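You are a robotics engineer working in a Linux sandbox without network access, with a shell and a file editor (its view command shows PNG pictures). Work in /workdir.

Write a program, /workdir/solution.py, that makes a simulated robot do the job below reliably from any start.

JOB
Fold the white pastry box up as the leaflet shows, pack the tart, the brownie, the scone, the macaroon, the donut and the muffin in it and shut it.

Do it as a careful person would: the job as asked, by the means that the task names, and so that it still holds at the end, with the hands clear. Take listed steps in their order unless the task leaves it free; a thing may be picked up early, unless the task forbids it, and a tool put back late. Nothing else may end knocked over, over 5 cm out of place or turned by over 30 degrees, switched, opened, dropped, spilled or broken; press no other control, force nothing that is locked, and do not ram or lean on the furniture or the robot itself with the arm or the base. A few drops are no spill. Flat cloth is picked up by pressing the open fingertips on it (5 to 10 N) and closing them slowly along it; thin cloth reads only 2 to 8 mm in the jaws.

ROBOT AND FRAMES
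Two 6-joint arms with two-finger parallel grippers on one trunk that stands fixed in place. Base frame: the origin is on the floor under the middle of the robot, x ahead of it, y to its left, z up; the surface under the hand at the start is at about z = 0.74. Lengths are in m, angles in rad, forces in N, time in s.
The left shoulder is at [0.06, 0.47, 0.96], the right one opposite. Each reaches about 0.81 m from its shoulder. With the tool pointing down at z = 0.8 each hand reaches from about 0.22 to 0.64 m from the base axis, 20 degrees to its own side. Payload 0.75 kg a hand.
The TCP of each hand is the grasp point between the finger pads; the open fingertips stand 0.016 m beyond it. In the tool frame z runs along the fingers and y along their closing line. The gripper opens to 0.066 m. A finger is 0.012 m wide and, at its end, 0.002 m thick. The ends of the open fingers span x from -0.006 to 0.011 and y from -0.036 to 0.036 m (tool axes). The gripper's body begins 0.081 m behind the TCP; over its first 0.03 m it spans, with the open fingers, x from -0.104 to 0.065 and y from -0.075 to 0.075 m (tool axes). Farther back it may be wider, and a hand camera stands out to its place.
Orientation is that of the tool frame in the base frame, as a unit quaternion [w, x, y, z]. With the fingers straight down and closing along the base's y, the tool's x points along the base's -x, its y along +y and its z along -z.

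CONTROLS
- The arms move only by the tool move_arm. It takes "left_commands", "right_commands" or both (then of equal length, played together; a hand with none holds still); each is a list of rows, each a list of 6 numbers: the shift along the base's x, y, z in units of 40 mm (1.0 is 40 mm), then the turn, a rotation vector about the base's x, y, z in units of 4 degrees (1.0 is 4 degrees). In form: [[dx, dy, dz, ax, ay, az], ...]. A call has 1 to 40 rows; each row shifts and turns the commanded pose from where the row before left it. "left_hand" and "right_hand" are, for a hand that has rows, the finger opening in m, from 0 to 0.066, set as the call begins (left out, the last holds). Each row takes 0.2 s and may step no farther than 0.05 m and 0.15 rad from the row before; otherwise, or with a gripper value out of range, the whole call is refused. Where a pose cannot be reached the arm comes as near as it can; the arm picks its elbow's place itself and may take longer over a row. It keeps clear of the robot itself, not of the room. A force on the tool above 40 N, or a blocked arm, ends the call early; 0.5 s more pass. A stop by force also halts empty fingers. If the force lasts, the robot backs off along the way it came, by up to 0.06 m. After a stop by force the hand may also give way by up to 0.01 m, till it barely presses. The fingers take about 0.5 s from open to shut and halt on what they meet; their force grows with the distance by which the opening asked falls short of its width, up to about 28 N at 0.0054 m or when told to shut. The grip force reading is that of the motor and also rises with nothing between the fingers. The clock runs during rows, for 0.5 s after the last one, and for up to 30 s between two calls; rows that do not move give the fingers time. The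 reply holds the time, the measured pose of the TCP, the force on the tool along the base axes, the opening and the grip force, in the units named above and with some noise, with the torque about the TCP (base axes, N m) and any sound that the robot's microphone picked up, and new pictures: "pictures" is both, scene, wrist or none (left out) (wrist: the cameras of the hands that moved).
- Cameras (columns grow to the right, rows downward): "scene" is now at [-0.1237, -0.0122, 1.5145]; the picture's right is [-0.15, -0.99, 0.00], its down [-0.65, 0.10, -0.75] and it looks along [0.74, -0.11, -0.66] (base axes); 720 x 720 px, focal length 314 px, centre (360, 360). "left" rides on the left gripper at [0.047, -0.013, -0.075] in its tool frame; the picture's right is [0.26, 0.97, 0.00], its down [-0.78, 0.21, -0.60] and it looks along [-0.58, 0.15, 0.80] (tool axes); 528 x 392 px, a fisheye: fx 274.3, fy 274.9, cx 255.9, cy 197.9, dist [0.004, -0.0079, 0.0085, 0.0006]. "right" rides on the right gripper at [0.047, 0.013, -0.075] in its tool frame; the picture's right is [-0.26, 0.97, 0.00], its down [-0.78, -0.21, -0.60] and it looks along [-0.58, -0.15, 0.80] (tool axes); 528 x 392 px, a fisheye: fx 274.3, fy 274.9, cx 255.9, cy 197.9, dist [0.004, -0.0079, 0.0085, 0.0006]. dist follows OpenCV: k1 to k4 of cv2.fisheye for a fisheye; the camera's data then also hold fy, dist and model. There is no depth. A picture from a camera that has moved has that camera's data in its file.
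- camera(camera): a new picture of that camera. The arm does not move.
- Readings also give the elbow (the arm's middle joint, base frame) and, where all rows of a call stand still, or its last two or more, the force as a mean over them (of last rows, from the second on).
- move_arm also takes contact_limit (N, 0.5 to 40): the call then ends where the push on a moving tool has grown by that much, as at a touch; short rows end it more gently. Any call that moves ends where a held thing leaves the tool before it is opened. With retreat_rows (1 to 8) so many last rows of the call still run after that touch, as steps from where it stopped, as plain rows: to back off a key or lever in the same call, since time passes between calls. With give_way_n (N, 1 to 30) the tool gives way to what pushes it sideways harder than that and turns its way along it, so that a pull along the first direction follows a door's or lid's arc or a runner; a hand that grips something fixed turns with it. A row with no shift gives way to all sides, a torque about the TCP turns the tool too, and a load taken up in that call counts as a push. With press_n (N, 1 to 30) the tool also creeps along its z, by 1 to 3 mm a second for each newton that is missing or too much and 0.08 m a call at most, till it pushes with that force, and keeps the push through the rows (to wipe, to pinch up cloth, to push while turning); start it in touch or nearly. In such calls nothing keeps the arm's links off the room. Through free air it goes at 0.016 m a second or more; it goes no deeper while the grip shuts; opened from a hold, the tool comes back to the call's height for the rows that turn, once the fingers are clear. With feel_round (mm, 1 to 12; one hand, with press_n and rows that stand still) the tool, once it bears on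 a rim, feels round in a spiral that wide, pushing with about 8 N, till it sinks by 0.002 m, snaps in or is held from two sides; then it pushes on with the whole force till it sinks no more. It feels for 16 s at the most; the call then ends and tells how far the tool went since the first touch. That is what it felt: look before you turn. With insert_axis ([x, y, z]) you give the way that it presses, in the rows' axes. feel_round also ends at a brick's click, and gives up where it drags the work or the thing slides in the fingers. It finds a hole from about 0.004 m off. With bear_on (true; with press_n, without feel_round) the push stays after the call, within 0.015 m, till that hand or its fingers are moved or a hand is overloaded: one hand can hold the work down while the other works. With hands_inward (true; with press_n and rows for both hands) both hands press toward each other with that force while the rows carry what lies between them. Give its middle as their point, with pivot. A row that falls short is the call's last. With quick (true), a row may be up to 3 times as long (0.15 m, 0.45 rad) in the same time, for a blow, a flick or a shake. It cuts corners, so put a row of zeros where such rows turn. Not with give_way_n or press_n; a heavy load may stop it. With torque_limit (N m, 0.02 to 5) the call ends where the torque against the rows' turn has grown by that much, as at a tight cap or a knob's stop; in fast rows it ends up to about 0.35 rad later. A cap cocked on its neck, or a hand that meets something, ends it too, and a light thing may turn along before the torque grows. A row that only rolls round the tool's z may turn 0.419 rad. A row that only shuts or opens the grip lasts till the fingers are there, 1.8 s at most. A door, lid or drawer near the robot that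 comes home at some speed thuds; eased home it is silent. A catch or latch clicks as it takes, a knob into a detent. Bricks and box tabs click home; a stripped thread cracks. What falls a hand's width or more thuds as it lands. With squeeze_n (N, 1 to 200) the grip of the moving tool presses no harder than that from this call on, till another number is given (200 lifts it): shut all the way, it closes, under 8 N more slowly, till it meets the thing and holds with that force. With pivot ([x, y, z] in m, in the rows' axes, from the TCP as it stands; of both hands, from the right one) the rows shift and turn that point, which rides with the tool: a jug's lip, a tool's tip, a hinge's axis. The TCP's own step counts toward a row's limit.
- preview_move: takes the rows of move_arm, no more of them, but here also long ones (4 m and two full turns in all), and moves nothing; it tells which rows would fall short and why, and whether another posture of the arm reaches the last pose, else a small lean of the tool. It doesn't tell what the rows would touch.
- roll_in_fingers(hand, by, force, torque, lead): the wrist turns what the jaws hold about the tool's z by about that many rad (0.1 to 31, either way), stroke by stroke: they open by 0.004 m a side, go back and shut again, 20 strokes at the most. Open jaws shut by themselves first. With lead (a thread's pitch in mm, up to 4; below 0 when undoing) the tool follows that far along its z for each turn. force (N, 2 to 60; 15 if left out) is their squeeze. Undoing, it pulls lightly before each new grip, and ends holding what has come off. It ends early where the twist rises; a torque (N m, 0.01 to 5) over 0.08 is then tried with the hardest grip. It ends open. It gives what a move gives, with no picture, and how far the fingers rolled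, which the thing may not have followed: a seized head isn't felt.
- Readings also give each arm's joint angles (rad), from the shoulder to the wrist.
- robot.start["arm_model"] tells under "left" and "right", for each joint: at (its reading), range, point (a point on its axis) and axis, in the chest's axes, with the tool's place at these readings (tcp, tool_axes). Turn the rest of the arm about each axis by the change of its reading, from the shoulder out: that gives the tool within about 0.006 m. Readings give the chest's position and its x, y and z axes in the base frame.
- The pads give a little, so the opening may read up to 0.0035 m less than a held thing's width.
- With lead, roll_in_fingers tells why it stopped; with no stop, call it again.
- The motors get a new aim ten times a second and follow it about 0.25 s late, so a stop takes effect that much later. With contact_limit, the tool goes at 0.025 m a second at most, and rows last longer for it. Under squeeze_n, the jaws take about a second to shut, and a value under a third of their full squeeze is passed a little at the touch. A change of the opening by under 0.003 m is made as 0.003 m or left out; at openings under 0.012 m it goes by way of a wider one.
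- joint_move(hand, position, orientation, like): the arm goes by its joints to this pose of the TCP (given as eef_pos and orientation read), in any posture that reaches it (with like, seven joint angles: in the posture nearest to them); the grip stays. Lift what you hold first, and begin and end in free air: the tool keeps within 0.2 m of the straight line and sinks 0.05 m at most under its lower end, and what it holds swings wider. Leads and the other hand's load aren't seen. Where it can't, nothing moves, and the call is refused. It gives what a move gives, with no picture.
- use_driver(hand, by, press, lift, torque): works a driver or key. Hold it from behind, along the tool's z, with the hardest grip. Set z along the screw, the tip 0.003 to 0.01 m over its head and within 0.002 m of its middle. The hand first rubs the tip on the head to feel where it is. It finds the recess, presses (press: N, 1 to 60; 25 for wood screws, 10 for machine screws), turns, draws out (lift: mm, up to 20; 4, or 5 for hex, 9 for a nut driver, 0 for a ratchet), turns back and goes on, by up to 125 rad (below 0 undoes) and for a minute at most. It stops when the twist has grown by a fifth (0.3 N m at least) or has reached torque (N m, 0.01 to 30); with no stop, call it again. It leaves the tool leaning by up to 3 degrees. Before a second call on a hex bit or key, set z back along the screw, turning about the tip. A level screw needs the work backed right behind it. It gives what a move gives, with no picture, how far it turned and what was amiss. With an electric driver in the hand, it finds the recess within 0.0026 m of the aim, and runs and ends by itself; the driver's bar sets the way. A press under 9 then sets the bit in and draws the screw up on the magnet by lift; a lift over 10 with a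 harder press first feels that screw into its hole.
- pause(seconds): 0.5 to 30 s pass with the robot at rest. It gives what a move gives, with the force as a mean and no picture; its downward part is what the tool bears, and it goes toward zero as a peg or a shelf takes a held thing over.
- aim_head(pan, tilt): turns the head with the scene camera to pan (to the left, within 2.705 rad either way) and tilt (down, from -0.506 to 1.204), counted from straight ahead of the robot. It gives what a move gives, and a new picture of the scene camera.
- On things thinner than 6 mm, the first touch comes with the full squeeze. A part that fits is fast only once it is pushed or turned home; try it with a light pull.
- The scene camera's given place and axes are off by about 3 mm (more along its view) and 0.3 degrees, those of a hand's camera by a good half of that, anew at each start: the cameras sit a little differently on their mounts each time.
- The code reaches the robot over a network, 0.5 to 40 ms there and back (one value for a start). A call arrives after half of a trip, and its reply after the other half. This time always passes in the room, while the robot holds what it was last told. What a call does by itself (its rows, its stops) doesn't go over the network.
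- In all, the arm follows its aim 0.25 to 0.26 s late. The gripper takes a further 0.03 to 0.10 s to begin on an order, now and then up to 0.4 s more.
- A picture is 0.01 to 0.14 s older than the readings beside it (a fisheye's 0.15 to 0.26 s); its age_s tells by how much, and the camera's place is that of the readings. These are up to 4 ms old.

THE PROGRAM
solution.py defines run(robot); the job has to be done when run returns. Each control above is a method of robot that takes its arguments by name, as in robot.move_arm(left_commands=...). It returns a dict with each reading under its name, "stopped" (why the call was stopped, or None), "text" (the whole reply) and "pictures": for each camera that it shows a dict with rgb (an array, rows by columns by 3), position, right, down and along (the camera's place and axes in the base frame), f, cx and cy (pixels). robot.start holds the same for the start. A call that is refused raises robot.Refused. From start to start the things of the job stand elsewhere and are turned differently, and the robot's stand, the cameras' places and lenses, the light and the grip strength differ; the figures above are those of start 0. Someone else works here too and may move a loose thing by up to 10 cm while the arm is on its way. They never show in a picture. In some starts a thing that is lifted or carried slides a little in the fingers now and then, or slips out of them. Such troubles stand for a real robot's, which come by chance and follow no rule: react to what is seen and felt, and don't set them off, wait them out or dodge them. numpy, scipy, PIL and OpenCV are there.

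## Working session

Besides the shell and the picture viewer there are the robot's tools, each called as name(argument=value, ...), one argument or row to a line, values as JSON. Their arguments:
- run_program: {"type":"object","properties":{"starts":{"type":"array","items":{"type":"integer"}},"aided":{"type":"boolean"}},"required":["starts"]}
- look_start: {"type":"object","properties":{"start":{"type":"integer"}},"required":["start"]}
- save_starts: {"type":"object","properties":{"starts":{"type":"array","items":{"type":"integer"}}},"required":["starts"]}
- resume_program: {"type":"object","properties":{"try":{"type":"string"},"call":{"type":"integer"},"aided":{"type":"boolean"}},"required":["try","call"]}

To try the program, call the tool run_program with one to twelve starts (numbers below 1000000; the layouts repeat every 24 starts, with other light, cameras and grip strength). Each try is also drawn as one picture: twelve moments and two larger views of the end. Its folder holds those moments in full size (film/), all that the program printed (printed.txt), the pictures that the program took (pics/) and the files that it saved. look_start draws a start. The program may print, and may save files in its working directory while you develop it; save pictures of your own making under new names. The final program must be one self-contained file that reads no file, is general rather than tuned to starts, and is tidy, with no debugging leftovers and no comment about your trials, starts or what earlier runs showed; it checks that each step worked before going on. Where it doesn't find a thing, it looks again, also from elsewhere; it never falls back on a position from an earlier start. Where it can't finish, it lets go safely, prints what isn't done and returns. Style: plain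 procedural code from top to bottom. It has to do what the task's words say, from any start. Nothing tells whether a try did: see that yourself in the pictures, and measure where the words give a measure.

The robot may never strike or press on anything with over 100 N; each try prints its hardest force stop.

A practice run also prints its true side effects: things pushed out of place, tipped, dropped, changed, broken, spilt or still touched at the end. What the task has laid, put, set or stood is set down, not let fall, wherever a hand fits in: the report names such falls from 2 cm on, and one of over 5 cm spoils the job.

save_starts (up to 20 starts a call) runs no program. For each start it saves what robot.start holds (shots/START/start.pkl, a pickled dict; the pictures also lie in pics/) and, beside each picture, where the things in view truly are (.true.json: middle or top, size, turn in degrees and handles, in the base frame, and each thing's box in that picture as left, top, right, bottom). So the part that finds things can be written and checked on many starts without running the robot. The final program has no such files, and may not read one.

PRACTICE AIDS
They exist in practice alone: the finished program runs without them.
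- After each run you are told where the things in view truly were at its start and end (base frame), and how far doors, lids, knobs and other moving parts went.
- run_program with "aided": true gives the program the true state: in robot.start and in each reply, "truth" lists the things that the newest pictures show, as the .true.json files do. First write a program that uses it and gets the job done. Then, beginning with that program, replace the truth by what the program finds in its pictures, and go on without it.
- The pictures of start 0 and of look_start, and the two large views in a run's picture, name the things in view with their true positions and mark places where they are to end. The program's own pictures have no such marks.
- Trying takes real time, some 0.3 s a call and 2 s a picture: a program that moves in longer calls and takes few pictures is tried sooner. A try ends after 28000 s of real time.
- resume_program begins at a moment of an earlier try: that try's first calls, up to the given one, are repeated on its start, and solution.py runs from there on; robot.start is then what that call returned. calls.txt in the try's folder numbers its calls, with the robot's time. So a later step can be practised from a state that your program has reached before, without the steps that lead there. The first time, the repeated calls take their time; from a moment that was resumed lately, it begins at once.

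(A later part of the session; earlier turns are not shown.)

```bash
cd /workdir && cat dev/p3_move.py dev/p4_plan.py dev/p5_hold.py
```

```text
# ---------------------------------------------------------------- moving the arms
# The joints sag and stick. Each command is therefore led by the sag, and by the friction band
# in the direction of travel; both are trimmed from what free moves really did.

SAG = np.array([0.0, 0.0038, 0.0017, 0.0, 0.02, 0.0])
BAND_FIXED = np.array([0.0025, 0.004, 0.007, 0.0025, 0.0025, 0.0025])
BAND_PER_LOAD = np.array([0.0, 0.002, 0.0, 0.0, 0.0, 0.0])
STIFFNESS = np.array([150.0, 265.0, 230.0, 50.0, 130.0, 20.0])
TIP = np.array([0.004, 0.0, 0.016])
OPEN = 0.066


def start_arms(robot):
    reply = robot.start
    state['robot'], state['reply'], state['arm'] = robot, reply, {}
    for hand in HANDS:
        q = read_joints(reply, hand)
        aim = forward(hand, q - 0.4 * SAG * gravity_torque(hand, q))
        state['arm'][hand] = {'q': q, 'aim': aim, 'goal': forward(hand, q), 'opening': OPEN, 'push': np.zeros(6),
                              'trim': np.zeros((6, 2)), 'doubt': np.tile(np.diag([0.008 ** 2, 0.002 ** 2]), (6, 1, 1))}
        state['arm'][hand]['doubt'][1, 1, 1] = 0.004 ** 2


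def pose_now(hand):
    return true_pose(hand, state['arm'][hand]['q'])


def tip_now(hand, point=TIP):
    tcp, tool = pose_now(hand)
    return tcp + tool @ point


def tool_axes(heading, toward=None, lean=0.0):
    """Fingers down with the camera facing `heading` (rad), then tipped by `lean` degrees toward a direction."""
    tool = about_z(heading) @ np.diag([-1.0, 1.0, -1.0])
    return tool if not lean else turn(np.cross(toward, UP), lean) @ tool


def tip_pose(place, tool, point=TIP):
    """The pose that puts a point of the tool at a place."""
    return np.asarray(place) - tool @ point, tool


def fill_in(start, poses, step, degrees):
    rows = []
    for tcp, tool in poses:
        swing = rotvec(tool @ start[1].T)
        tip0, tip1 = start[0] + start[1] @ TIP, tcp + tool @ TIP
        n = max(1, int(np.ceil(max(np.linalg.norm(tip1 - tip0) / step, np.degrees(np.linalg.norm(swing)) / degrees) - 1e-6)))
        for k in range(1, n + 1):
            rows.append(tip_pose(tip0 + (tip1 - tip0) * k / n, from_rotvec(swing * k / n) @ start[1]))
        start = (tcp, tool)
    return rows


def pressing(force, point=TIP, way=-UP):
    """A push of so many newtons along a direction, given at a point of the tool."""
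    return np.r_[force * np.asarray(way, float), point]


def push_torque(hand, q, push):
    lever = forward(hand, q)[1] @ push[3:]
    return jacobian(hand, q).T @ np.r_[push[:3], np.cross(lever, push[:3])]


def sag_and_band(hand, q, torque=0.0):
    load, trim = gravity_torque(hand, q), state['arm'][hand]['trim']
    band = BAND_FIXED + BAND_PER_LOAD * np.abs(load - torque) + trim[:, 1]
    return trim[:, 0] - SAG * load + torque / STIFFNESS, np.maximum(band, 0.001)


def plan_rows(hand, poses, push):
    """Rows that make the arm pass through the poses while its push changes to `push`;
    and for each row its joints, travel sides and aim."""
    arm = state['arm'][hand]
    q, aim = arm['q'], arm['aim']
    lead, band = sag_and_band(hand, q, push_torque(hand, q, arm['push']))
    side = np.clip((inverse(hand, *aim, q) - q - lead) / band, -1, 1)
    plan = []
    for k, (tcp, tool) in enumerate(poses):
        wanted = joints_for(hand, tcp, tool, q)
        side = np.clip(side + (wanted - q) / (0.004 if push[:3].any() else 0.0015), -1, 1)
        q = wanted
        share = min(1.0, (k + 1) / min(3, len(poses)))
        lead, band = sag_and_band(hand, q, share * push_torque(hand, q, push) + (1 - share) * push_torque(hand, q, arm['push']))
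        target = forward(hand, q + lead + side * band)
        shift, swing = target[0] - aim[0], rotvec(target[1] @ aim[1].T)
        scale = min(1.0, 0.048 / max(np.linalg.norm(shift), 1e-9), 0.145 / max(np.linalg.norm(swing), 1e-9))
        row = np.round(np.r_[shift / 0.04, np.degrees(swing) / 4] * scale, 3)
        aim = (aim[0] + row[:3] * 0.04, from_rotvec(np.radians(row[3:] * 4)) @ aim[1])
        plan.append((row.tolist(), q, side, aim))
    return plan


def learn_friction(hand, wanted, side):
    arm = state['arm'][hand]
    for j in np.flatnonzero(np.abs(side) > 0.9):
        h = np.array([1.0, side[j]])
        gain = arm['doubt'][j] @ h / (h @ arm['doubt'][j] @ h + 0.004 ** 2)
        arm['trim'][j] += gain * np.clip(wanted[j] - arm['q'][j], -0.03, 0.03)
        arm['doubt'][j] -= np.outer(gain, h @ arm['doubt'][j])


def take_reply(reply):
    state['reply'] = reply
    state['sounds'] = state.get('sounds', '') + ' '.join(line for line in reply['text'].split('\n') if 'click' in line or 'thud' in line)
    for hand in HANDS:
        if hand + '_eef_pos' in reply:
            state['arm'][hand]['q'] = read_joints(reply, hand)
    return reply


def move(paths, grip=None, push=None, step=0.022, degrees=5.0, touching=(), wait=0, look=False, **options):
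    """Take the hands in `paths` through their poses. `push` holds what hands press with, `touching`
    names others that may bear on something. Returns False if the robot stopped or fell short."""
    push = {hand: (push or {}).get(hand, np.zeros(6)) for hand in paths}
    poses = {hand: fill_in(state['arm'][hand]['goal'], path, step, degrees) for hand, path in paths.items()}
    count = max(len(p) for p in poses.values()) + wait + (1 if look else 0)
    plans = {hand: plan_rows(hand, p + p[-1:] * (count - len(p)), push[hand]) for hand, p in poses.items()}
    for hand, opening in (grip or {}).items():
        options[hand + '_hand'] = state['arm'][hand]['opening'] = opening
    for first in range(0, count, 40):
        last = min(first + 40, count)
        rows = {hand + '_commands': [entry[0] for entry in plan[first:last]] for hand, plan in plans.items()}
        reply = take_reply(state['robot'].move_arm(pictures='wrist' if look and last == count else 'none', **rows, **options))
        short = 'out of reach' in reply['text'] or 'short by' in reply['text']
        for hand, plan in plans.items():
            arm = state['arm'][hand]
            arm['aim'], arm['goal'] = plan[last - 1][3], poses[hand][min(last, len(poses[hand])) - 1]
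            arm['push'] = push[hand]
            arm['doubt'][:, 0, 0] += 0.0007 ** 2 + 0.003 ** 2 * min(1.0, np.abs(plan[last - 1][1] - plan[first][1])[:3].sum())
            if reply['stopped'] or short:
                arm['aim'], arm['goal'] = forward(hand, arm['q'] + sag_and_band(hand, arm['q'])[0]), pose_now(hand)
                arm['push'] = np.zeros(6)
                arm['doubt'][:, 0, 0] += 0.01 ** 2
            elif last == count and hand not in touching and not push[hand][:3].any():
                learn_friction(hand, *plan[-1][1:3])
        if reply['stopped'] or short:
            return False
    return True


def snapshot(camera):
    reply = dict(state['reply'], **state['robot'].camera(camera=camera))
    return make_view(take_reply(reply), camera)


def box_point(x, y, z=0.0):
    """A place given in the box frame, z from the table."""
    box = state['x'][BOX]
    return about_z(box[2]) @ [x, y, z] + [box[0], box[1], TABLE]


def box_way(x, y, z=0.0):
    return about_z(state['x'][BOX[2]]) @ np.array([x, y, z], float)


def in_box(place):
    box = state['x'][BOX]
    return (np.asarray(place) - [box[0], box[1], TABLE]) @ about_z(box[2])


def box_heading(degrees):
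    return state['x'][BOX[2]] + np.radians(degrees)


# ---------------------------------------------------------------- reach and clearance

PLATFORM_FRONT, PLATFORM_TOP = 0.172, 0.835
REST = {'left': (0.27, 0.43, 1.02), 'right': (0.27, -0.43, 1.02)}


def strain(hand, tcp, tool):
    """How near poses are to the arm's limits: 0 is easy, over 1 is not to be used."""
    w = tcp - WRIST_TO_TCP * tool[..., 2] - SHOULDER[hand]
    reach = np.linalg.norm(w, axis=-1)
    slope, crook = np.arctan2(np.hypot(w[..., 0], w[..., 1]), w[..., 2]), np.arccos(np.minimum(reach / 0.605, 1))
    pitch, shoulder = slope + crook, slope - crook - ELBOW_BEND
    waist = np.arctan2(w[..., 1], w[..., 0])
    across = np.stack([-np.sin(waist), np.cos(waist), 0 * waist], -1)
    forearm = np.stack([np.sin(pitch) * np.cos(waist), np.sin(pitch) * np.sin(waist), np.cos(pitch)], -1)
    m = np.stack([np.cross(across, forearm), across, forearm], -2) @ tool
    roll, bend = np.arctan2(m[..., 1, 2], m[..., 0, 2]), np.arccos(np.clip(m[..., 2, 2], -1, 1))
    spin = np.arctan2(m[..., 2, 1], -m[..., 2, 0])
    terms = [(reach - 0.52) / 0.072, (0.24 - reach) / 0.08, (0.6 - bend) / 0.35, (bend - 1.75) / 0.3,
             (np.abs(roll) - 1.9) / 0.8, (np.abs(spin) - 2.2) / 0.65, (np.abs(waist) - 1.7) / 0.5, (shoulder - 0.93) / 0.2]
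    return np.maximum(np.max(terms, 0), 0)


def hand_balls(opening):
    """Balls (x, y, z, radius) in the tool frame that cover the hand; the first six are the fingers' ends."""
    balls = [(x, s * (opening / 2 + y), z, r) for x, y, z, r in
             ((0.003, 0.003, 0.006, 0.007), (0.001, 0.007, -0.009, 0.012), (-0.001, 0.013, -0.03, 0.019),
              (-0.003, 0.016, -0.058, 0.027)) for s in (1, -1)]
    balls += [(0.0, y, -0.097, 0.025) for y in (-0.058, -0.029, 0.0, 0.029, 0.058)]
    balls += [(-0.05, 0.0, -0.115, 0.028), (-0.08, 0.0, -0.108, 0.031), (0.04, 0.0, -0.097, 0.026)]
    return np.array(balls + [(0.0, 0.0, z, 0.042) for z in (-0.135, -0.17, -0.205)])


def placed_balls(tcp, tool, opening):
    balls = hand_balls(opening)
    return tcp[..., None, :] + balls[:, :3] @ np.swapaxes(tool, -1, -2), balls[:, 3]


def arm_balls(hand, pose, opening):
    centres, radii = placed_balls(*pose, opening)
    elbow, wrist = chain(hand, inverse(hand, *pose))[2][2:4]
    return np.vstack([centres, np.linspace(wrist, elbow, 6)]), np.r_[radii, np.full(6, 0.05)]


def gap_between(one, other):
    distance = np.linalg.norm(one[0][..., :, None, :] - other[0], axis=-1)
    return (distance - one[1][:, None] - other[1]).min((-1, -2))


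def gap_to_room(balls):
    """Clearance of a hand's body from the table, and of all of it from the robot's platform."""
    centres, radii = balls
    table = (centres[..., 6:, 2] - radii[6:] - TABLE).min(-1)
    outside = np.maximum(centres[..., [0, 2]] - [PLATFORM_FRONT, PLATFORM_TOP], 0)
    return np.minimum(table, (np.linalg.norm(outside, axis=-1) - radii).min(-1))


def standing_card():
    """The edges of the box that stand clear of the table, as balls."""
    points = place_marks(panel_frames(state['x'][BOX], state['x'][CREASES]), np.arange(0, len(MARKS['panel']), 2))
    points = points[points[:, 2] > TABLE + 0.02]
    return points, np.zeros(len(points))


def trouble_of(hand, poses, opening=OPEN, avoid=None, things=None):
    """How near some poses come to the arm's limits, the room, the other hand and some things; over 1 is too near."""
    tcp, tool = np.array([pose[0] for pose in poses]), np.array([pose[1] for pose in poses])
    balls = placed_balls(tcp, tool, opening)
    trouble = np.maximum(strain(hand, tcp, tool), (0.025 - gap_to_room(balls)) / 0.02)
    if avoid is not None:
        trouble = np.maximum(trouble, (0.05 - gap_between(balls, avoid)) / 0.032)
    if things is not None and len(things[1]):
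        trouble = np.maximum(trouble, (0.016 - gap_between(balls, things)) / 0.014)
    return trouble.max()


def swept_balls(hand, poses, opening):
    balls = [arm_balls(hand, pose, opening) for pose in poses]
    return np.vstack([b[0] for b in balls]), np.concatenate([b[1] for b in balls])


def in_the_way(hand):
    """The balls of the other arm as it stands."""
    arm = state['arm'][other(hand)]
    return arm_balls(other(hand), arm['goal'], arm['opening'])


def best_of(hand, options, poses_of, dislike, opening=OPEN, avoid=None, things=None):
    """The option whose poses suit the hand best, and its trouble."""
    best = (np.inf, None, None)
    for option in sorted(options, key=lambda o: dislike(*o)):
        if dislike(*option) >= best[0]:
            break
        trouble = trouble_of(hand, poses_of(*option), opening, avoid, things)
        best = min(best, (trouble ** 2 + 5 * (trouble > 1) + dislike(*option), option, trouble), key=lambda b: b[0])
    return best[1:]


def raised(pose, height):
    """The pose lifted till the lowest part of the hand is at least `height` over the table."""
    centres, radii = placed_balls(*pose, OPEN)
    lowest = min((centres[:, 2] - radii).min(), (pose[0] + pose[1] @ TIP)[2])
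    return pose[0] + UP * max(0.0, TABLE + height - lowest), pose[1]


def route(hand, pose, height, retreat):
    """Poses that lead up, across by the joints, and to just over the given pose.
    On the way across, the waist swings outward by `retreat`."""
    start = raised(state['arm'][hand]['goal'], height)
    first, last = inverse(hand, *start, state['arm'][hand]['q']), inverse(hand, *raised(pose, height))
    count = int((np.abs(last - first).max() + 2 * retreat) / 0.125) + 1
    outward = np.array([retreat if hand == 'left' else -retreat, 0, 0, 0, 0, 0])
    steps = [first + (last - first) * t + outward * min(1, 4 * t, 4 - 4 * t) for t in np.linspace(0, 1, count + 1)]
    poses = [raised(forward(hand, q), height) for q in steps]
    return [raised(p, PLATFORM_TOP + 0.025 - TABLE) if gap_to_room(placed_balls(*p, OPEN)) < 0.015 else p for p in poses]


def other(hand):
    return HANDS[1 - HANDS.index(hand)]


def rest_pose(hand):
    return np.array(REST[hand]), tool_axes(0.0)


def travel(hand, pose, height=0.08, **options):
    """Take a hand through free air to a pose, by a way that keeps clear of the other arm."""
    avoid, best = in_the_way(hand), (-np.inf, None)
    for retreat, extra in ((0, 0), (0.2, 0), (0, 0.08), (0.4, 0), (0.4, 0.08), (0.7, 0.08)):
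        poses = route(hand, pose, height + extra, retreat)
        gaps = [gap_between(arm_balls(hand, p, OPEN), avoid) for p in poses]
        best = max(best, (min(gaps), poses), key=lambda b: b[0])
        if min(gaps) >= min(0.04, gaps[0], gaps[-1]):
            break
    return move({hand: best[1] + [pose]}, step=0.04, degrees=8.0, **options)

# ---------------------------------------------------------------- holding and sliding the box

def lowest_corner(tool, y):
    """The corner of a fingertip that meets a level surface first."""
    slope = np.clip(-tool[2, 0] / 0.05, -1, 1)
    return np.array([0.004 + 0.005 * slope, y, 0.016])


def jaws(hand):
    return state['reply'][hand + '_grip_width'], state['reply'][hand + '_finger_force']


def hold_pose(place, heading, lean):
    tool = tool_axes(heading, about_z(heading)[:, 0], lean)
    return tip_pose(place, tool, lowest_corner(tool, 0.0))


def plan_hold(hand, places, avoid=None):
    """The best pose for pressing both open fingertips on one of some places of the box, the first ones preferred."""
    def pose(index, swing, lean):
        place = box_point(*places[index])
        away = place - SHOULDER[hand]
        return hold_pose(place, np.arctan2(away[1], away[0]) + swing, lean)

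    option, trouble = best_of(hand, product(range(len(places)), np.radians(np.arange(-45, 46, 15)), range(5, 51, 5)),
                              lambda *o: [pose(*o)],
                              lambda index, swing, lean: 0.03 * index + 0.3 * swing ** 2 + ((lean - 38) / 70) ** 2,
                              OPEN, avoid, standing_card())
    return pose(*option), trouble


def hold(hand, pose, force=18):
    travel(hand, (pose[0] + 0.012 * UP, pose[1]), grip={hand: OPEN}, squeeze_n=200)
    move({hand: [pose]}, push={hand: pressing(force, lowest_corner(pose[1], 0.0))}, step=0.004, wait=1)


def is_pressing(hand):
    return bool(state['arm'][hand]['push'][:3].any())


def hold_for(worker, poses, opening, places):
    """Have the other hand hold the box down at one of the places, clear of the worker's poses."""
    hand, avoid = other(worker), swept_balls(worker, poses, opening)
    if is_pressing(hand) and gap_between(in_the_way(worker), avoid) > 0.03:
        return
    pose, trouble = plan_hold(hand, places, avoid)
    print('   hold',in_box(pose[0])*1000,trouble,gap_between(arm_balls(hand,pose,OPEN),avoid))
    if is_pressing(hand):
        lift_off(hand)
    if gap_between(arm_balls(hand, raised(pose, 0.06), OPEN), in_the_way(hand)) < 0.03:
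        travel(worker, rest_pose(worker))
    hold(hand, pose)


def look_close(hand, moved=0.005):
    """Fit the box to the picture that came with the hand's last move."""
    view = make_view(state['reply'], hand)
    loosen(BOX, [moved, moved, 4 * moved])
    before=state['x'][BOX].copy()
    count, share = fit_view(view, (16, 10, 6, 4, 3, 2))
    if count >= 15 and share > 0.4:
        accept(view)
    print('   look',count,'%.2f'%share,'step',(state['x'][BOX]-before)*1000,'vs truth',truth_error())
    return view


def family(name):
    """A panel and all that hang on it."""
    return [name] + [n for child in PANELS if PANELS[child][0] == name for n in family(child)]


def judge_crease(hand, name, candidates):
    """Which of some angles (degrees) of a crease the hand's last picture bears out."""
    view, best = make_view(state['reply'], hand), (-np.inf, None, None)
    mine = np.isin(MARKS['panel'], family(name))
    loosen(BOX, [0.005, 0.005, 0.02])
    for angle in candidates:
        reset([CREASE[name]], np.radians(angle), 0.1)
        count = fit_view(view, (12, 8, 5, 3, 2))[0]
        score = count + 2 * (view['met'] & mine).sum() - (view['wanted'] & mine).sum()
        print('   judge',name,angle,count,(view['met'] & mine).sum(),(view['wanted'] & mine).sum(),np.degrees(view['fit'][0][CREASE[name]]).round(),'true',ang(name))
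        best = max(best, (score, angle, view['fit']), key=lambda b: b[0])
    accept({'fit': best[2]})
    return best[1]


def look_over(moved=0.01, bent=()):
    """Fit the box, and the angles of the creases named, to a new picture of the scene camera."""
    view = snapshot('scene')
    loosen(BOX, [moved, moved, 4 * moved])
    loosen([CREASE[name] for name in bent], 0.15)
    share = fit_view(view, (8, 5, 3, 2, 2))[1]
    if share < 0.8:
        near = view['fit']
        loosen(BOX, [0.1, 0.1, 0.4])
        wide = fit_view(view, (5, 3, 2, 2), search_box(view))[1]
        view['fit'] = view['fit'] if wide > share + 0.03 else near
        share = max(share, wide)
    accept(view)
    print(state['calls'],'over',parts(state['reply']),'share %.2f'%share,state['x'][BOX]*1000,truth_error(),[round(np.degrees(state['x'][CREASE[n]])) for n in bent])
    return share


def lift_off(hand, height=0.03):
    tcp, tool = state['arm'][hand]['goal']
    move({hand: [(tcp + 0.004 * UP, tool)]}, step=0.002, touching=(hand,))
    move({hand: [(tcp + height * UP, tool)]})


def slide_box(hand, target, force=10):
    """Slide the box to a new pose under the fingertips that hold it."""
    start, (tcp, tool) = state['x'][BOX].copy(), state['arm'][hand]['goal']
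    change = np.r_[target[:2] - start[:2], wrap(target[2] - start[2])]
    poses = []
    for share in np.linspace(0.1, 1, 10):
        swing = about_z(change[2] * share)
        poses.append((swing @ (tcp - [*start[:2], 0]) + [*(start[:2] + share * change[:2]), 0], swing @ tool))
    point, way = lowest_corner(tool, 0.0), unit(poses[-1][0] - tcp)
    move({hand: poses}, push={hand: pressing(force, point, 0.3 * way - UP)}, step=0.01, degrees=3)
    state['x'][BOX] = start + change
    loosen(BOX, [0.004, 0.004, 0.03])


def shift_aim(hand, shifts, **options):
    """Plain rows: the command shifts by these vectors, with nothing added for sag or friction."""
    rows = [np.round(np.r_[np.asarray(shift) / 0.04, 0, 0, 0], 3).tolist() for shift in shifts]
    arm = state['arm'][hand]
    reply = take_reply(state['robot'].move_arm(**{hand + '_commands': rows}, **options))
    arm['aim'], arm['goal'] = (arm['aim'][0] + np.sum(rows, 0)[:3] * 0.04, arm['aim'][1]), pose_now(hand)
    arm['opening'] = options.get(hand + '_hand', arm['opening'])
    return reply


def set_jaws(hand, opening, squeeze=200, rows=3):
    return shift_aim(hand, np.zeros((rows, 3)), squeeze_n=squeeze, **{hand + '_hand': opening})
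```

```bash
cd /workdir && cat dev/p6_fold.py dev/dbg.py dev/e17.py dev/e18.py dev/e19.py
```

```text
# ---------------------------------------------------------------- working at a crease
# A spot is a place on a crease with a way to stand over it: the jaws close across the crease, `finger`
# is the outer one, and the tool leans along the crease. Depths run inward from the crease, heights up
# from the table; a tilt leans the hand's body inward.

WIDTH = {'side': WALL, 'wing': 0.043, 'flap': 0.044, 'front': WALL, 'top': 0.054}


def crease_spot(name, offset, finger, lean):
    _, crease, reach, _ = PANELS[name]
    inward = -box_way(*reach)
    along = np.cross(inward, UP)
    tool = turn(inward, lean) @ tool_axes(np.arctan2(along[1], along[0]) + (np.pi if finger > 0 else 0))
    return {'name': name, 'at': box_point(*crease) + offset * along, 'inward': inward, 'along': along, 'tool': tool,
            'finger': finger, 'width': WIDTH[name.rstrip('+-')]}


def inner_tip(spot, opening):
    """The inner fingertip in the tool frame; the outer one for an opening below zero."""
    return lowest_corner(spot['tool'], -spot['finger'] * opening / 2)


def inner_pose(spot, depth, height, tilt, opening):
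    tool = turn(-spot['along'], tilt) @ spot['tool']
    return tip_pose(spot['at'] + depth * spot['inward'] + height * UP, tool, inner_tip(spot, opening))


def outer_pose(spot, depth, height, tilt, opening):
    return inner_pose(spot, depth, height, tilt, -opening)


def tip_heights(hand, spot):
    """Heights of the inner and the outer fingertip over the table."""
    return np.array([tip_now(hand, inner_tip(spot, s * jaws(hand)[0]))[2] - TABLE for s in (1, -1)])


def tip_depth(hand, spot):
    return (tip_now(hand, inner_tip(spot, jaws(hand)[0])) - spot['at']) @ spot['inward']


def pin(hand, spot, depth, height, tilt, opening, force, share=1.0, **options):
    """Press with the inner fingertip, which bears `share` of the force; the outer one bears the rest."""
    point = inner_tip(spot, (2 * share - 1) * opening)
    options = dict({'step': 0.004, 'degrees': 4.0}, **options)
    return move({hand: [inner_pose(spot, depth, height, tilt, opening)]}, push={hand: pressing(force, point)}, **options)


def land(hand, spot, depth):
    """Set the outer fingertip on the table with the inner one just over the card, `depth` inside the crease."""
    aim = depth
    for _ in range(3):
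        move({hand: [inner_pose(spot, aim, 0.012, -4.5, OPEN)]}, step=0.004)
        pin(hand, spot, aim, 0.0045, -4.5, OPEN, 10, share=0, wait=1)
        error = tip_depth(hand, spot) - depth
        print('   land',rep(hand,spot,''))
        if abs(error) < 0.0013:
            break
        aim -= 0.8 * error
    return aim


def feel_level(hand, spot, depth):
    """Heights at which the inner fingertip meets the card and the outer one the table."""
    outer = tip_heights(hand, spot)[1]
    pin(hand, spot, depth, CARD, 0.5, OPEN, 10, degrees=2, wait=1)
    return np.array([tip_heights(hand, spot)[0], outer])


def pinch_up(hand, spot, depth, touch, gap, tilts):
    """Pin the floor with the inner fingertip, catch the wall's edge with the outer one and tilt the hand.
    Returns the angle at which the wall was last felt between the fingers."""
    tilt = -np.degrees((touch[0] - touch[1] - gap) / OPEN) - 0.2
    for _ in range(3):
        pin(hand, spot, depth, touch[0], tilt, OPEN, 20, share=0.7 if gap else 0.5, degrees=1, wait=1)
        error = np.diff(tip_heights(hand, spot) - touch)[0] - gap
        if abs(error) < 0.0003 + gap:
            break
        tilt -= 1.3 * np.degrees(error / OPEN)
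    print('   pinned',rep(hand,spot,''))
    shift_aim(hand, np.outer([1, 1, 1, 1, 0, 0], 0.001 * spot['inward']), squeeze_n=7, **{hand + '_hand': 0.03 if gap else spot['width']})
    print('   closed',rep(hand,spot,''))
    depth, reached = tip_depth(hand, spot), 0.0
    for tilt in tilts:
        pin(hand, spot, depth + 0.002, touch[0], tilt, jaws(hand)[0], 18, degrees=5)
        opening, force = jaws(hand)
        print('   tilt',tilt,rep(hand,spot,''))
        if force < 2.5 or opening < spot['width'] - 0.002:
            break
        reached = np.degrees(np.arcsin(min((tip_heights(hand, spot)[1] - touch[1] + 2 * gap) / spot['width'], 1)))
    move({hand: [inner_pose(spot, depth, 0.008, tilt, jaws(hand)[0])]}, touching=(hand,), step=0.004, wait=1)
    move({hand: [inner_pose(spot, 0.006, 0.016, 0, OPEN)]}, grip={hand: OPEN}, squeeze_n=200, look=True)
    return reached


def spring_back(degrees):
    """The angle a crease keeps after it was bent this far."""
    return max(0.0, 0.55 * (degrees - 12))


def plan_pinch(hand, name, tilts):
    def poses(*option):
        return [inner_pose(crease_spot(name, *option), 0.008, 0.0, tilt, OPEN) for tilt in (-4, *tilts)]

    return best_of(hand, product(np.arange(-0.08, 0.081, 0.02), (1, -1), (0, 6, -6, 12, -12)), poses,
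                   lambda offset, finger, lean: (offset / 0.2) ** 2 + (lean / 12) ** 2)


def start_side(hand, name, tilts=(12, 22, 28), enough=30):
    """Pinch a side wall off the table till a fingertip fits under its edge."""
    option, trouble = plan_pinch(hand, name, tilts)
    print(name,option,trouble)
    depth, most, touch = OPEN - WIDTH[name.rstrip('+-')] - 0.0035, 0.0, None
    travel(hand, inner_pose(crease_spot(name, *option), depth, 0.018, -4.5, OPEN), grip={hand: OPEN}, squeeze_n=200, look=True)
    for attempt in range(6):
        look_close(hand)
        spot = crease_spot(name, *option)
        if most < 17:
            aim = land(hand, spot, depth - 0.001 * (attempt % 3))
            touch = feel_level(hand, spot, aim)
            print('touch',touch*1000,rep(hand,spot,''))
            most = max(most, pinch_up(hand, spot, aim, touch, 0.0, (8, 14)))
        else:
            most = max(most, pinch_up(hand, spot, aim, touch, 0.001, tilts))
        creases = ('top', 'inner') if name == 'top' else (name,)
        for crease in creases:
            state['x'][CREASE[crease]] = np.radians(spring_back(most / len(creases)))
        print('  most',most,ang(name))
        if most > enough:
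            break
    look_close(hand)
    return most


def sweep_pose(spot, angle, bite, tilt, opening):
    """The outer finger carries a flap at this angle, with the flap's edge `bite` above the fingertip."""
    angle, lean = np.radians(angle), np.radians(min(-tilt, 90 - angle))
    depth = -spot['width'] * np.cos(angle) + bite * np.sin(lean)
    return outer_pose(spot, depth, max(spot['width'] * np.sin(angle) - bite * np.cos(lean) + CARD, 0.002), tilt, opening)


SWEEP_OPENING = 0.03


def plan_sweep(hand, name, offsets, tilts):
    def poses(offset, finger, lean, tilt):
        spot = crease_spot(name, offset, finger, lean)
        return [sweep_pose(spot, angle, 0.012, tilt, SWEEP_OPENING) for angle in (0, 90, 150)]

    option, trouble = best_of(hand, product(offsets, (1, -1), range(-40, 41, 10), tilts), poses,
                              lambda offset, finger, lean, tilt: ((offset - offsets[0]) / 0.15) ** 2 + (lean / 55) ** 2
                              + ((tilt - tilts[0]) / 25) ** 2, SWEEP_OPENING)
    print('sweep',name,option,trouble)
    return option[:3], option[3], poses(*option)


def sweep_over(hand, spot, tilt, start):
    """Get the outer finger under a wall's edge, carry the wall over till it stops, and let it spring back."""
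    finger, bite = inner_tip(spot, -SWEEP_OPENING), max(0.004, WALL * np.sin(np.radians(start)))
    tcp, tool = sweep_pose(spot, start, bite, tilt, SWEEP_OPENING)
    move({hand: [(tcp - 0.009 * spot['inward'], tool)]}, push={hand: pressing(2, finger)}, step=0.006, wait=1)
    move({hand: [(tcp, tool)]}, push={hand: pressing(5, finger, spot['inward'])}, step=0.003, wait=1)
    print('   under',rep(hand,spot,''))
    poses = [sweep_pose(spot, angle, bite + 0.002, tilt, SWEEP_OPENING) for angle in np.arange(start + 8, 60, 8)]
    move({hand: poses}, push={hand: pressing(4, finger, spot['inward'])}, step=0.012)
    poses = [sweep_pose(spot, angle, 0.014, tilt, SWEEP_OPENING) for angle in range(70, 161, 10)]
    move({hand: poses}, touching=(hand,), step=0.012)
    move({hand: poses[-1:]}, push={hand: pressing(5, finger)}, wait=1)
    move({hand: poses[-2::-1] + [raised(poses[0], 0.09)]}, touching=(hand,), step=0.015, look=True)


FRONT_HOLDS = [(x, -0.182) for x in (0, 0.03, -0.03, 0.06, -0.06)]


def fold_side(hand, name):
    option, tilt, poses = plan_sweep(hand, name, (0.0, 0.03, -0.03, 0.06, -0.06), (-18, -12))
    hold_for(hand, poses, SWEEP_OPENING, FRONT_HOLDS)
    angle = np.degrees(state['x'][CREASE[name]])
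    spot = crease_spot(name, *option)
    tcp, tool = sweep_pose(spot, angle, 0.0, tilt, SWEEP_OPENING)
    travel(hand, (tcp - 0.01 * spot['inward'] + 0.012 * UP, tool), grip={hand: SWEEP_OPENING}, look=True)
    look_close(hand)
    sweep_over(hand, crease_spot(name, *option), tilt, angle)
    return judge_crease(hand, name, (angle, 45, 79)) == 79


def ear_pose(name, flip, lean, angle, height=0.036):
    """The jaws hold an ear, bent by this angle, near its free end; the side wall is held nearly upright."""
    end, inward = box_way(*PANELS[name][2]), -box_way(*PANELS[PANELS[name][0]][2])
    slant = turn(np.cross(inward, UP), 6)
    swing = slant @ turn(np.cross(end, inward), angle)
    tool = tool_axes(np.arctan2(end[1], end[0]) + flip * np.pi, end, lean)
    hinge = box_point(0, 0, CARD) + EAR_Y * end - SIDE_X * inward
    return tip_pose(hinge + swing @ (0.04 * end + height * UP), swing @ tool)


def plan_ear(hand, name):
    return best_of(hand, product((0, 1), range(-20, 21, 5)),
                   lambda flip, lean: [ear_pose(name, flip, lean, angle) for angle in range(0, 151, 25)],
                   lambda flip, lean: (lean / 30) ** 2, 0.01)


def fold_ear(hand, name):
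    option, trouble = plan_ear(hand, name)
    print('ear',name,option,trouble)
    hold_for(hand, [ear_pose(name, *option, angle) for angle in range(0, 151, 25)], 0.02, FRONT_HOLDS)
    travel(hand, ear_pose(name, *option, 0, 0.07), grip={hand: 0.04}, squeeze_n=200, look=True)
    look_close(hand)
    move({hand: [ear_pose(name, *option, 0)]}, step=0.01)
    set_jaws(hand, 0.0, 200, 4)
    print('  grasp',jaws(hand))
    move({hand: [ear_pose(name, *option, angle) for angle in range(8, 153, 8)]}, degrees=8.2, touching=(hand,), wait=2, look=True)
    print('  end',jaws(hand),parts(state['reply']))
    move({hand: [ear_pose(name, *option, angle) for angle in range(144, 79, -8)]}, degrees=8.2, touching=(hand,))
    set_jaws(hand, 0.025)
    move({hand: [ear_pose(name, *option, 80, 0.075)]})
    state['x'][CREASE[name]] = np.radians(78)



FLOOR_HOLDS = [(x, y) for y in (0.02, 0.045, 0.07) for x in (0, 0.025, -0.025)]
RAISE_PATH = [(-0.088, 0.012), (-0.078, 0.035), (-0.06, 0.053), (-0.035, 0.064), (-0.01, 0.066), (0.012, 0.064)]
ROLL_PATH = [(-0.05, 0.068), (-0.006, 0.075), (0.016, 0.073), (0.026, 0.062), (0.029, 0.05), (0.026, 0.036), (0.02, 0.024)]
ROLL_OPENING = 0.034


def tipped_pose(sign, y, flip, lean, pitch, height=0.028):
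    """The jaws hold a side wall while the box is tipped up about its front crease."""
    across, back = box_way(sign, 0), box_way(0, 1)
    slant, tip = turn(np.cross(UP, across), 8), turn(box_way(1, 0), pitch)
    tool = tip @ slant @ tool_axes(box_heading(90 + 180 * flip), -back, lean)
    return tip_pose(box_point(0, -END_Y) + tip @ ((END_Y + y) * back + SIDE_X * across + height * slant @ UP), tool)


def tip_front(most=45):
    """Crease the front wall: the right hand pins it while the left one tips the box up by a side wall."""
    def poses(*option):
        return [tipped_pose(*option, pitch) for pitch in (0, 15, 30, most)]

    option, trouble = best_of('left', product((-1, 1), (0.05, 0.03), (0, 1), (20, 10)), poses,
                              lambda sign, y, flip, lean: 0.1 * (lean < 20) + 0.1 * (y < 0.05), 0.01)
    print('tip',option,trouble)
    hold_for('left', poses(*option), 0.01, [(x, -0.141) for x in (0, 0.01, -0.01)])
    travel('left', tipped_pose(*option, 0, 0.07), grip={'left': 0.04}, squeeze_n=200, look=True)
    look_close('left')
    move({'left': [tipped_pose(*option, 0)]}, step=0.01)
    set_jaws('left', 0.0, 200, 4)
    print('  grasp',jaws('left'))
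    move({'left': [tipped_pose(*option, pitch) for pitch in range(5, most + 1, 5)]}, touching=('left',), step=0.014, wait=1, look=True)
    print(parts(state['reply']),jaws('left')); snapshot('scene')
    move({'left': [tipped_pose(*option, pitch) for pitch in range(most - 5, -1, -5)]}, touching=('left',), step=0.014)
    set_jaws('left', 0.03)
    move({'left': [tipped_pose(*option, 0, 0.08)]})
    lift_off('right', 0.07)
    state['x'][CREASE['front']] = np.radians(spring_back(most))


def plan_front(poses, tilts, opening):
    option, trouble = best_of('right', product((0.0, 0.025, -0.025, 0.05, -0.05), (1, -1), range(-30, 31, 10), tilts),
                              lambda offset, finger, lean, tilt: poses(crease_spot('front', offset, finger, lean), tilt),
                              lambda offset, finger, lean, tilt: (offset / 0.12) ** 2 + (lean / 55) ** 2 + ((tilt - tilts[0]) / 25) ** 2,
                              opening)
    print('front',option,trouble)
    return option[:3], option[3]


def raise_front():
    def poses(spot, tilt):
        return [outer_pose(spot, depth, height, tilt, SWEEP_OPENING) for depth, height in RAISE_PATH]

    option, tilt = plan_front(poses, (-25, -32), SWEEP_OPENING)
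    spot = crease_spot('front', *option)
    hold_for('right', poses(spot, tilt), SWEEP_OPENING, FLOOR_HOLDS)
    travel('right', outer_pose(spot, -0.115, 0.04, tilt, SWEEP_OPENING), grip={'right': SWEEP_OPENING}, look=True)
    look_close('right')
    spot = crease_spot('front', *option)
    path, finger = poses(spot, tilt), inner_tip(spot, -SWEEP_OPENING)
    move({'right': [outer_pose(spot, -0.115, 0.012, tilt, SWEEP_OPENING), path[0]]}, step=0.008, touching=('right',))
    for p in path[1:]:
        move({'right': [p]}, push={'right': pressing(2, finger, spot['inward'])}, step=0.01, look=True)
        print(in_box(tip_now('right',finger))*1000,parts(state['reply']))
    move({'right': [outer_pose(spot, -0.03, 0.085, tilt, SWEEP_OPENING), outer_pose(spot, -0.06, 0.11, tilt, SWEEP_OPENING)]}, look=True)
    print(parts(state['reply']))


def hook_pose(spot, angle, tilt, grasp=0.02, slope=None):
    """The jaws hold the inner wall, `grasp` from the top crease, while the front wall stands at `angle`."""
    top = spot['at'] + 0.054 * (np.sin(np.radians(angle)) * UP - np.cos(np.radians(angle)) * spot['inward'])
    outward = turn(-spot['along'], tilt if slope is None else slope) @ UP
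    return tip_pose(top + grasp * outward, turn(-spot['along'], tilt) @ spot['tool'])


def hook_front(most=62):
    """Crease the wall's top: the left hand takes the inner wall by its faces and tilts it toward the lid."""
    angle = np.degrees(state['x'][CREASE['front']])
    option, trouble = best_of('left', product((0.0, 0.015, -0.015), (1, -1), range(-20, 21, 10)),
                              lambda *o: [hook_pose(crease_spot('front', *o), angle - 8, tilt) for tilt in (-15, 10, 35, most)],
                              lambda offset, finger, lean: (offset / 0.1) ** 2 + (lean / 40) ** 2, 0.01)
    print('hook',option,trouble)
    travel('left', hook_pose(crease_spot('front', *option), angle, -15, 0.065, angle - 80), height=0.11, grip={'left': 0.06}, squeeze_n=200, look=True)
    look_close('left')
    spot = crease_spot('front', *option)
    move({'left': [hook_pose(spot, angle, -15, 0.022, angle - 85)]}, step=0.01)
    set_jaws('left', 0.0, 200, 5)
    print('  grasp',jaws('left'))
    for tilt in (10,35,most):
        move({'left': [hook_pose(spot, angle - 8, t) for t in np.linspace(tilt-20,tilt,5)]}, touching=('left',), degrees=6, look=True)
        print(jaws('left'),parts(state['reply']))
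    move({'left': [hook_pose(spot, angle, tilt) for tilt in range(most - 7, 9, -7)]}, touching=('left',), degrees=7.1)
    set_jaws('left', 0.035)
    move({'left': [hook_pose(spot, angle, 10, 0.075)]})


def roll_front():
    def poses(spot, tilt):
        return ([inner_pose(spot, depth, height, tilt, ROLL_OPENING) for depth, height in ROLL_PATH]
                + [inner_pose(spot, 0.006, 0.018, tilt + 10, 0.007)])

    option, tilt = plan_front(poses, (-15,), ROLL_OPENING)
    spot = crease_spot('front', *option)
    hold_for('right', poses(spot, tilt), ROLL_OPENING, FLOOR_HOLDS)
    travel('right', inner_pose(spot, -0.075, 0.075, tilt, ROLL_OPENING), grip={'right': ROLL_OPENING}, height=0.11, look=True)
    look_close('right')
    spot = crease_spot('front', *option)
    path = poses(spot, tilt)
    for p in path[:-1]:
        move({'right': [p]}, touching=('right',), step=0.006, look=True)
        print(in_box(tip_now('right',inner_tip(spot,jaws('right')[0])))*1000,jaws('right'),parts(state['reply']))
    save_state()
    move({'right': path[-1:]}, grip={'right': 0.012}, touching=('right',), step=0.003, degrees=2, look=True)
    print(in_box(tip_now('right',inner_tip(spot,jaws('right')[0])))*1000,jaws('right'),parts(state['reply']))
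    move({'right': path[-1:]}, grip={'right': 0.0}, touching=('right',), wait=4, look=True)
    print(in_box(tip_now('right',inner_tip(spot,jaws('right')[0])))*1000,jaws('right'),parts(state['reply']))
import pickle, time
np.set_printoptions(linewidth=200, precision=1, suppress=True)
LOG = []
def parts(r):
    out=[]
    for t in r.get('truth',[]):
        n=t['name'].replace('white pastry box','').strip().replace('left ','-').replace('right ','+').replace(' wall','').replace('lid ','')
        if 'now' in t and abs(t['now'])>0.5: out.append(f"{n}={t['now']:.0f}")
        elif n=='': out.append(f"BOX{t['centre']} {t['yaw']:.0f} t{t['tilt']}")
    return ' | '.join(out)
_take=take_reply
def take_reply(reply):
    _take(reply); state['calls']=state.get('calls',0)+1
    if reply.get('pictures'): LOG.append((state['calls'],state.get('tag',''),reply,state['x'].copy(),state['cov'].copy()))
    extra=[l for l in reply['text'].split('\n') if l and not l.startswith(('left_','right_','chest','head','time','left joints','right joints','stops so far','taken'))]
    if extra: print('  !!',state['calls'],[e[:150] for e in extra])
    return reply
def say(tag,hand,point=TIP):
    a=state['arm'][hand]; p,R=pose_now(hand); g=a['goal']; r=state['reply']
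    print(state['calls'],tag,hand[0],'tip',in_box(p+R@point)*1000,'err',(p+R@point-g[0]-g[1]@point)@about_z(state['x'][BOX[2]])*1000,np.degrees(rotvec(R@g[1].T)),'F',np.array(r[hand+'_ft_force']).round(),'w%.1f/%.0f'%(r[hand+'_grip_width']*1000,r[hand+'_finger_force']),parts(r) if r.get('pictures') else '')
def dump():
    pickle.dump((LOG,state['mount']),open('log.pkl','wb'))
def save_state():
    s={k:v for k,v in state.items() if k not in('robot','reply','views')}
    pickle.dump(s,open('state_%d.pkl'%state['calls'],'wb'))
def view_pose(hand,target,heading,lean,height):
    way=np.array([np.cos(heading),np.sin(heading),0]); tool=tool_axes(heading,way,lean)
    down=np.radians(26+lean)
    cam=np.array([target[0],target[1],TABLE+height])-way*height*np.tan(down)
    return cam-tool@state['mount'][hand][0],tool
def setup(robot):
    start_estimate(); start_arms(robot); state['calls']=0
    V={c:make_view(robot.start,c) for c in robot.start['pictures']}
    state['mount']={h:find_mount(V[h]) for h in HANDS}
    pose,sc=find_blank(V['scene']); reset(BOX,pose,[0.02,0.02,0.05])
    fit_view(V['scene'],(4,3,2,2)); accept(V['scene'])
    fit_view(V['left'],(12,8,5,3,2),rough_aim(V['left'])); accept(V['left'])
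    for h in HANDS: state['arm'][h]['goal']=pose_now(h)
    for hand,looks in (('left',((0,0.1,-60,-10,0.26),(0,-0.05,-100,15,0.2),(0,0.05,0,-20,0.2),(0.0,0.2,20,0,0.2))),('right',((0,-0.08,80,15,0.24),(0,-0.1,40,25,0.19),(0,-0.13,110,25,0.17)))):
        for k,(x,y,hd,lean,ht) in enumerate(looks):
            move({hand:[view_pose(hand,box_point(x,y),np.radians(hd),lean,ht)]},look=True)
            v=make_view(state['reply'],hand)
            f=fit_view(v,(12,8,5,3,2),rough_aim(v) if k==0 else None); accept(v); say('cal %d %.2f'%f,hand)
        print(hand,state['x'][ARM[hand]]*1000,state['x'][BOX]*1000,state['arm'][hand]['trim'].T.ravel()*1000)
CALLS=[]
class Spy:
    def __init__(s,robot): s.r=robot; s.start=robot.start
    def __getattr__(s,name):
        f=getattr(s.r,name)
        def g(**k):
            r=f(**k); CALLS.append((name,k,{a:b for a,b in r.items() if a!='pictures'})); return r
        return g
def dump_calls():
    pickle.dump(CALLS,open('calls.pkl','wb'))
def heights(h):
    p,R=pose_now(h); w=state['reply'][h+'_grip_width']
    return np.array([in_box(p+R@[x,s*w/2,0.016])[2] for s in (1,-1) for x in (-0.001,0.009)])*1000
TRUE_NAMES={'left side':'side-','right side':'side+','left front ear':'front ear-','right front ear':'front ear+','left back ear':'back ear-','right back ear':'back ear+','front wall':'front','wall top':'top','inner wall':'inner','back wall':'back','lid':'lid','left lid wing':'wing-','right lid wing':'wing+','lid flap':'flap'}
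def true_box(r):
    T={t['name'].replace('white pastry box','').strip():t for t in r.get('truth',[])}
    if '' not in T: return None
    b=np.r_[T['']['centre'][:2],np.radians(T['']['yaw'])]
    return b
def follow_truth():
    r=state['reply']; b=true_box(r)
    if b is None: return
    if 'bias' not in state: state['bias']=state['x'][BOX]-b
    state['x'][BOX]=b+state['bias']
    for t in r['truth']:
        n=TRUE_NAMES.get(t['name'].replace('white pastry box','').strip())
        if n: state['x'][CREASE[n]]=np.radians(t['now'])
def load_state(robot,blob):
    import base64
    state.update(pickle.loads(base64.b64decode(blob))); state['robot']=robot; state['reply']=robot.start
def peek(tag=''):
    v=snapshot('scene'); print(state['calls'],tag,parts(state['reply'])); follow_truth(); return v
NAMES={v:k for k,v in TRUE_NAMES.items()}
def ang(name):
    t=[t['now'] for t in state['reply'].get('truth',[]) if t['name'].replace('white pastry box','').strip()==NAMES[name]]
    return t[0] if t else -99
def rep(hand,spot,t):
    h=tip_heights(hand,spot)*1000; w,f=jaws(hand)
    tilt=np.degrees(np.arcsin((h[1]-h[0])/1000/max(w,0.003)).clip(-2,2))
    return '%s(D%.1f z%.1f/%.1f w%.1f f%.0f%s)'%(t,tip_depth(hand,spot)*1000,h[0],h[1],w*1000,f,' A=%.1f'%ang(spot['name']) if state['reply'].get('pictures') else '')
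MIDS={'floor':(0,0),'front':(0,-0.1305),'top':(0,-0.159),'inner':(0,-0.187),'back':(0,0.1305),'lid':(0,0.2575),'flap':(0,0.3805)}
for _s,_t in ((1,'+'),(-1,'-')): MIDS.update({'side'+_t:(_s*0.127,0),'front ear'+_t:(_s*0.127,-0.1315),'back ear'+_t:(_s*0.127,0.131),'wing'+_t:(_s*0.119,0.2575)})
def follow_truth():
    r=state['reply']; b=true_box(r); seen={}
    for t in r.get('truth',[]):
        k=t['name'].replace('white pastry box','').strip(); n='floor' if k=='' else TRUE_NAMES.get(k)
        if n: seen[n]=t['centre']
        if n and n!='floor': state['x'][CREASE[n]]=np.radians(t['now'])
    if b is None: return
    def res(p):
        fr=panel_frames(p,state['x'][CREASES])
        return np.r_[np.concatenate([(fr[n][0]@[*MIDS[n],0]+fr[n][1]-c)[:2] for n,c in seen.items()]),(p[2]-b[2])*0.1]
    b=least_squares(res,b,loss='soft_l1',f_scale=0.001).x
    if 'bias' not in state: state['bias']=state['x'][BOX]-b
    state['x'][BOX]=b+state['bias']
def peek2():
    snapshot('scene'); return state['reply']

def truth_pose(r):
    b=true_box(r); seen={}; A=state['x'][CREASES].copy()
    for t in r.get('truth',[]):
        k=t['name'].replace('white pastry box','').strip(); n='floor' if k=='' else TRUE_NAMES.get(k)
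        if n: seen[n]=t['centre']
        if n and n!='floor': A[HINGES.index(n)]=np.radians(t['now'])
    if b is None: return None,A
    def res(p):
        fr=panel_frames(p,A)
        return np.r_[np.concatenate([(fr[n][0]@[*MIDS[n],0]+fr[n][1]-c)[:2] for n,c in seen.items()]),(p[2]-b[2])*0.1]
    return least_squares(res,b,loss='soft_l1',f_scale=0.001).x,A
def truth_error():
    b,A=truth_pose(state['reply'])
    return None if b is None else (state['x'][BOX]-b)*1000
def see(tag='',moved=0.01):
    v=snapshot('scene'); state['x'][CREASES]=truth_pose(state['reply'])[1]
    loosen(BOX,[moved,moved,4*moved]); f=fit_view(v,(8,5,3,2,2)); accept(v)
    print(state['calls'],tag,parts(state['reply']),'fit %d %.2f'%f,truth_error())
def shift(hand,target):
    target=np.array(target)
    for k in range(3):
        d=np.r_[target[:2]-state['x'][BOX[:2]],0.1*(target[2]-state['x'][BOX[2]])]
        if np.abs(d).max()<0.012: break
        hold(hand,plan_hold(hand,[(0,0),(0,0.03)])[0],10); slide_box(hand,target); lift_off(hand,0.07); see()
def run(robot):
    load_state(robot,BLOB)
    for name in ('side+','side-'):
        print(fold_side('left',name)); look_over(); save_state()
    for name in ('back ear-','front ear-','back ear+','front ear+'):
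        fold_ear('left',name); look_over(); save_state()
    dump()
    print(' '*3500)
def run(robot):
    load_state(robot,BLOB)
    roll_front(); see(); save_state()
    dump()
    print(' '*3500)
def run(robot):
    load_state(robot,BLOB); hand='left'; name='side+'
    option, tilt, poses = plan_sweep(hand, name, (0.0, 0.03), (-12,-6))
    spot=crease_spot(name,*option); finger=inner_tip(spot,-SWEEP_OPENING)
    travel(hand,sweep_pose(spot,45,0.014,tilt,SWEEP_OPENING),grip={hand:SWEEP_OPENING})
    for force,secs in ((12,0),(24,0),(24,25),(24,0)):
        poses=[sweep_pose(spot,a,0.014,tilt,SWEEP_OPENING) for a in range(60,161,10)]
        move({hand:poses},touching=(hand,),step=0.012)
        move({hand:poses[-1:]},push={hand:pressing(force,finger)},wait=4,look=True)
        print(force,rep(hand,spot,''),state['reply']['left_ft_force'],parts(state['reply']))
        if secs: take_reply(robot.pause(seconds=secs))
        move({hand:poses[-2::-1]},touching=(hand,),step=0.015,look=True,wait=2)
        print('  set',parts(state['reply']))
    take_reply(robot.pause(seconds=25)); see()
    print(' '*3500)
```

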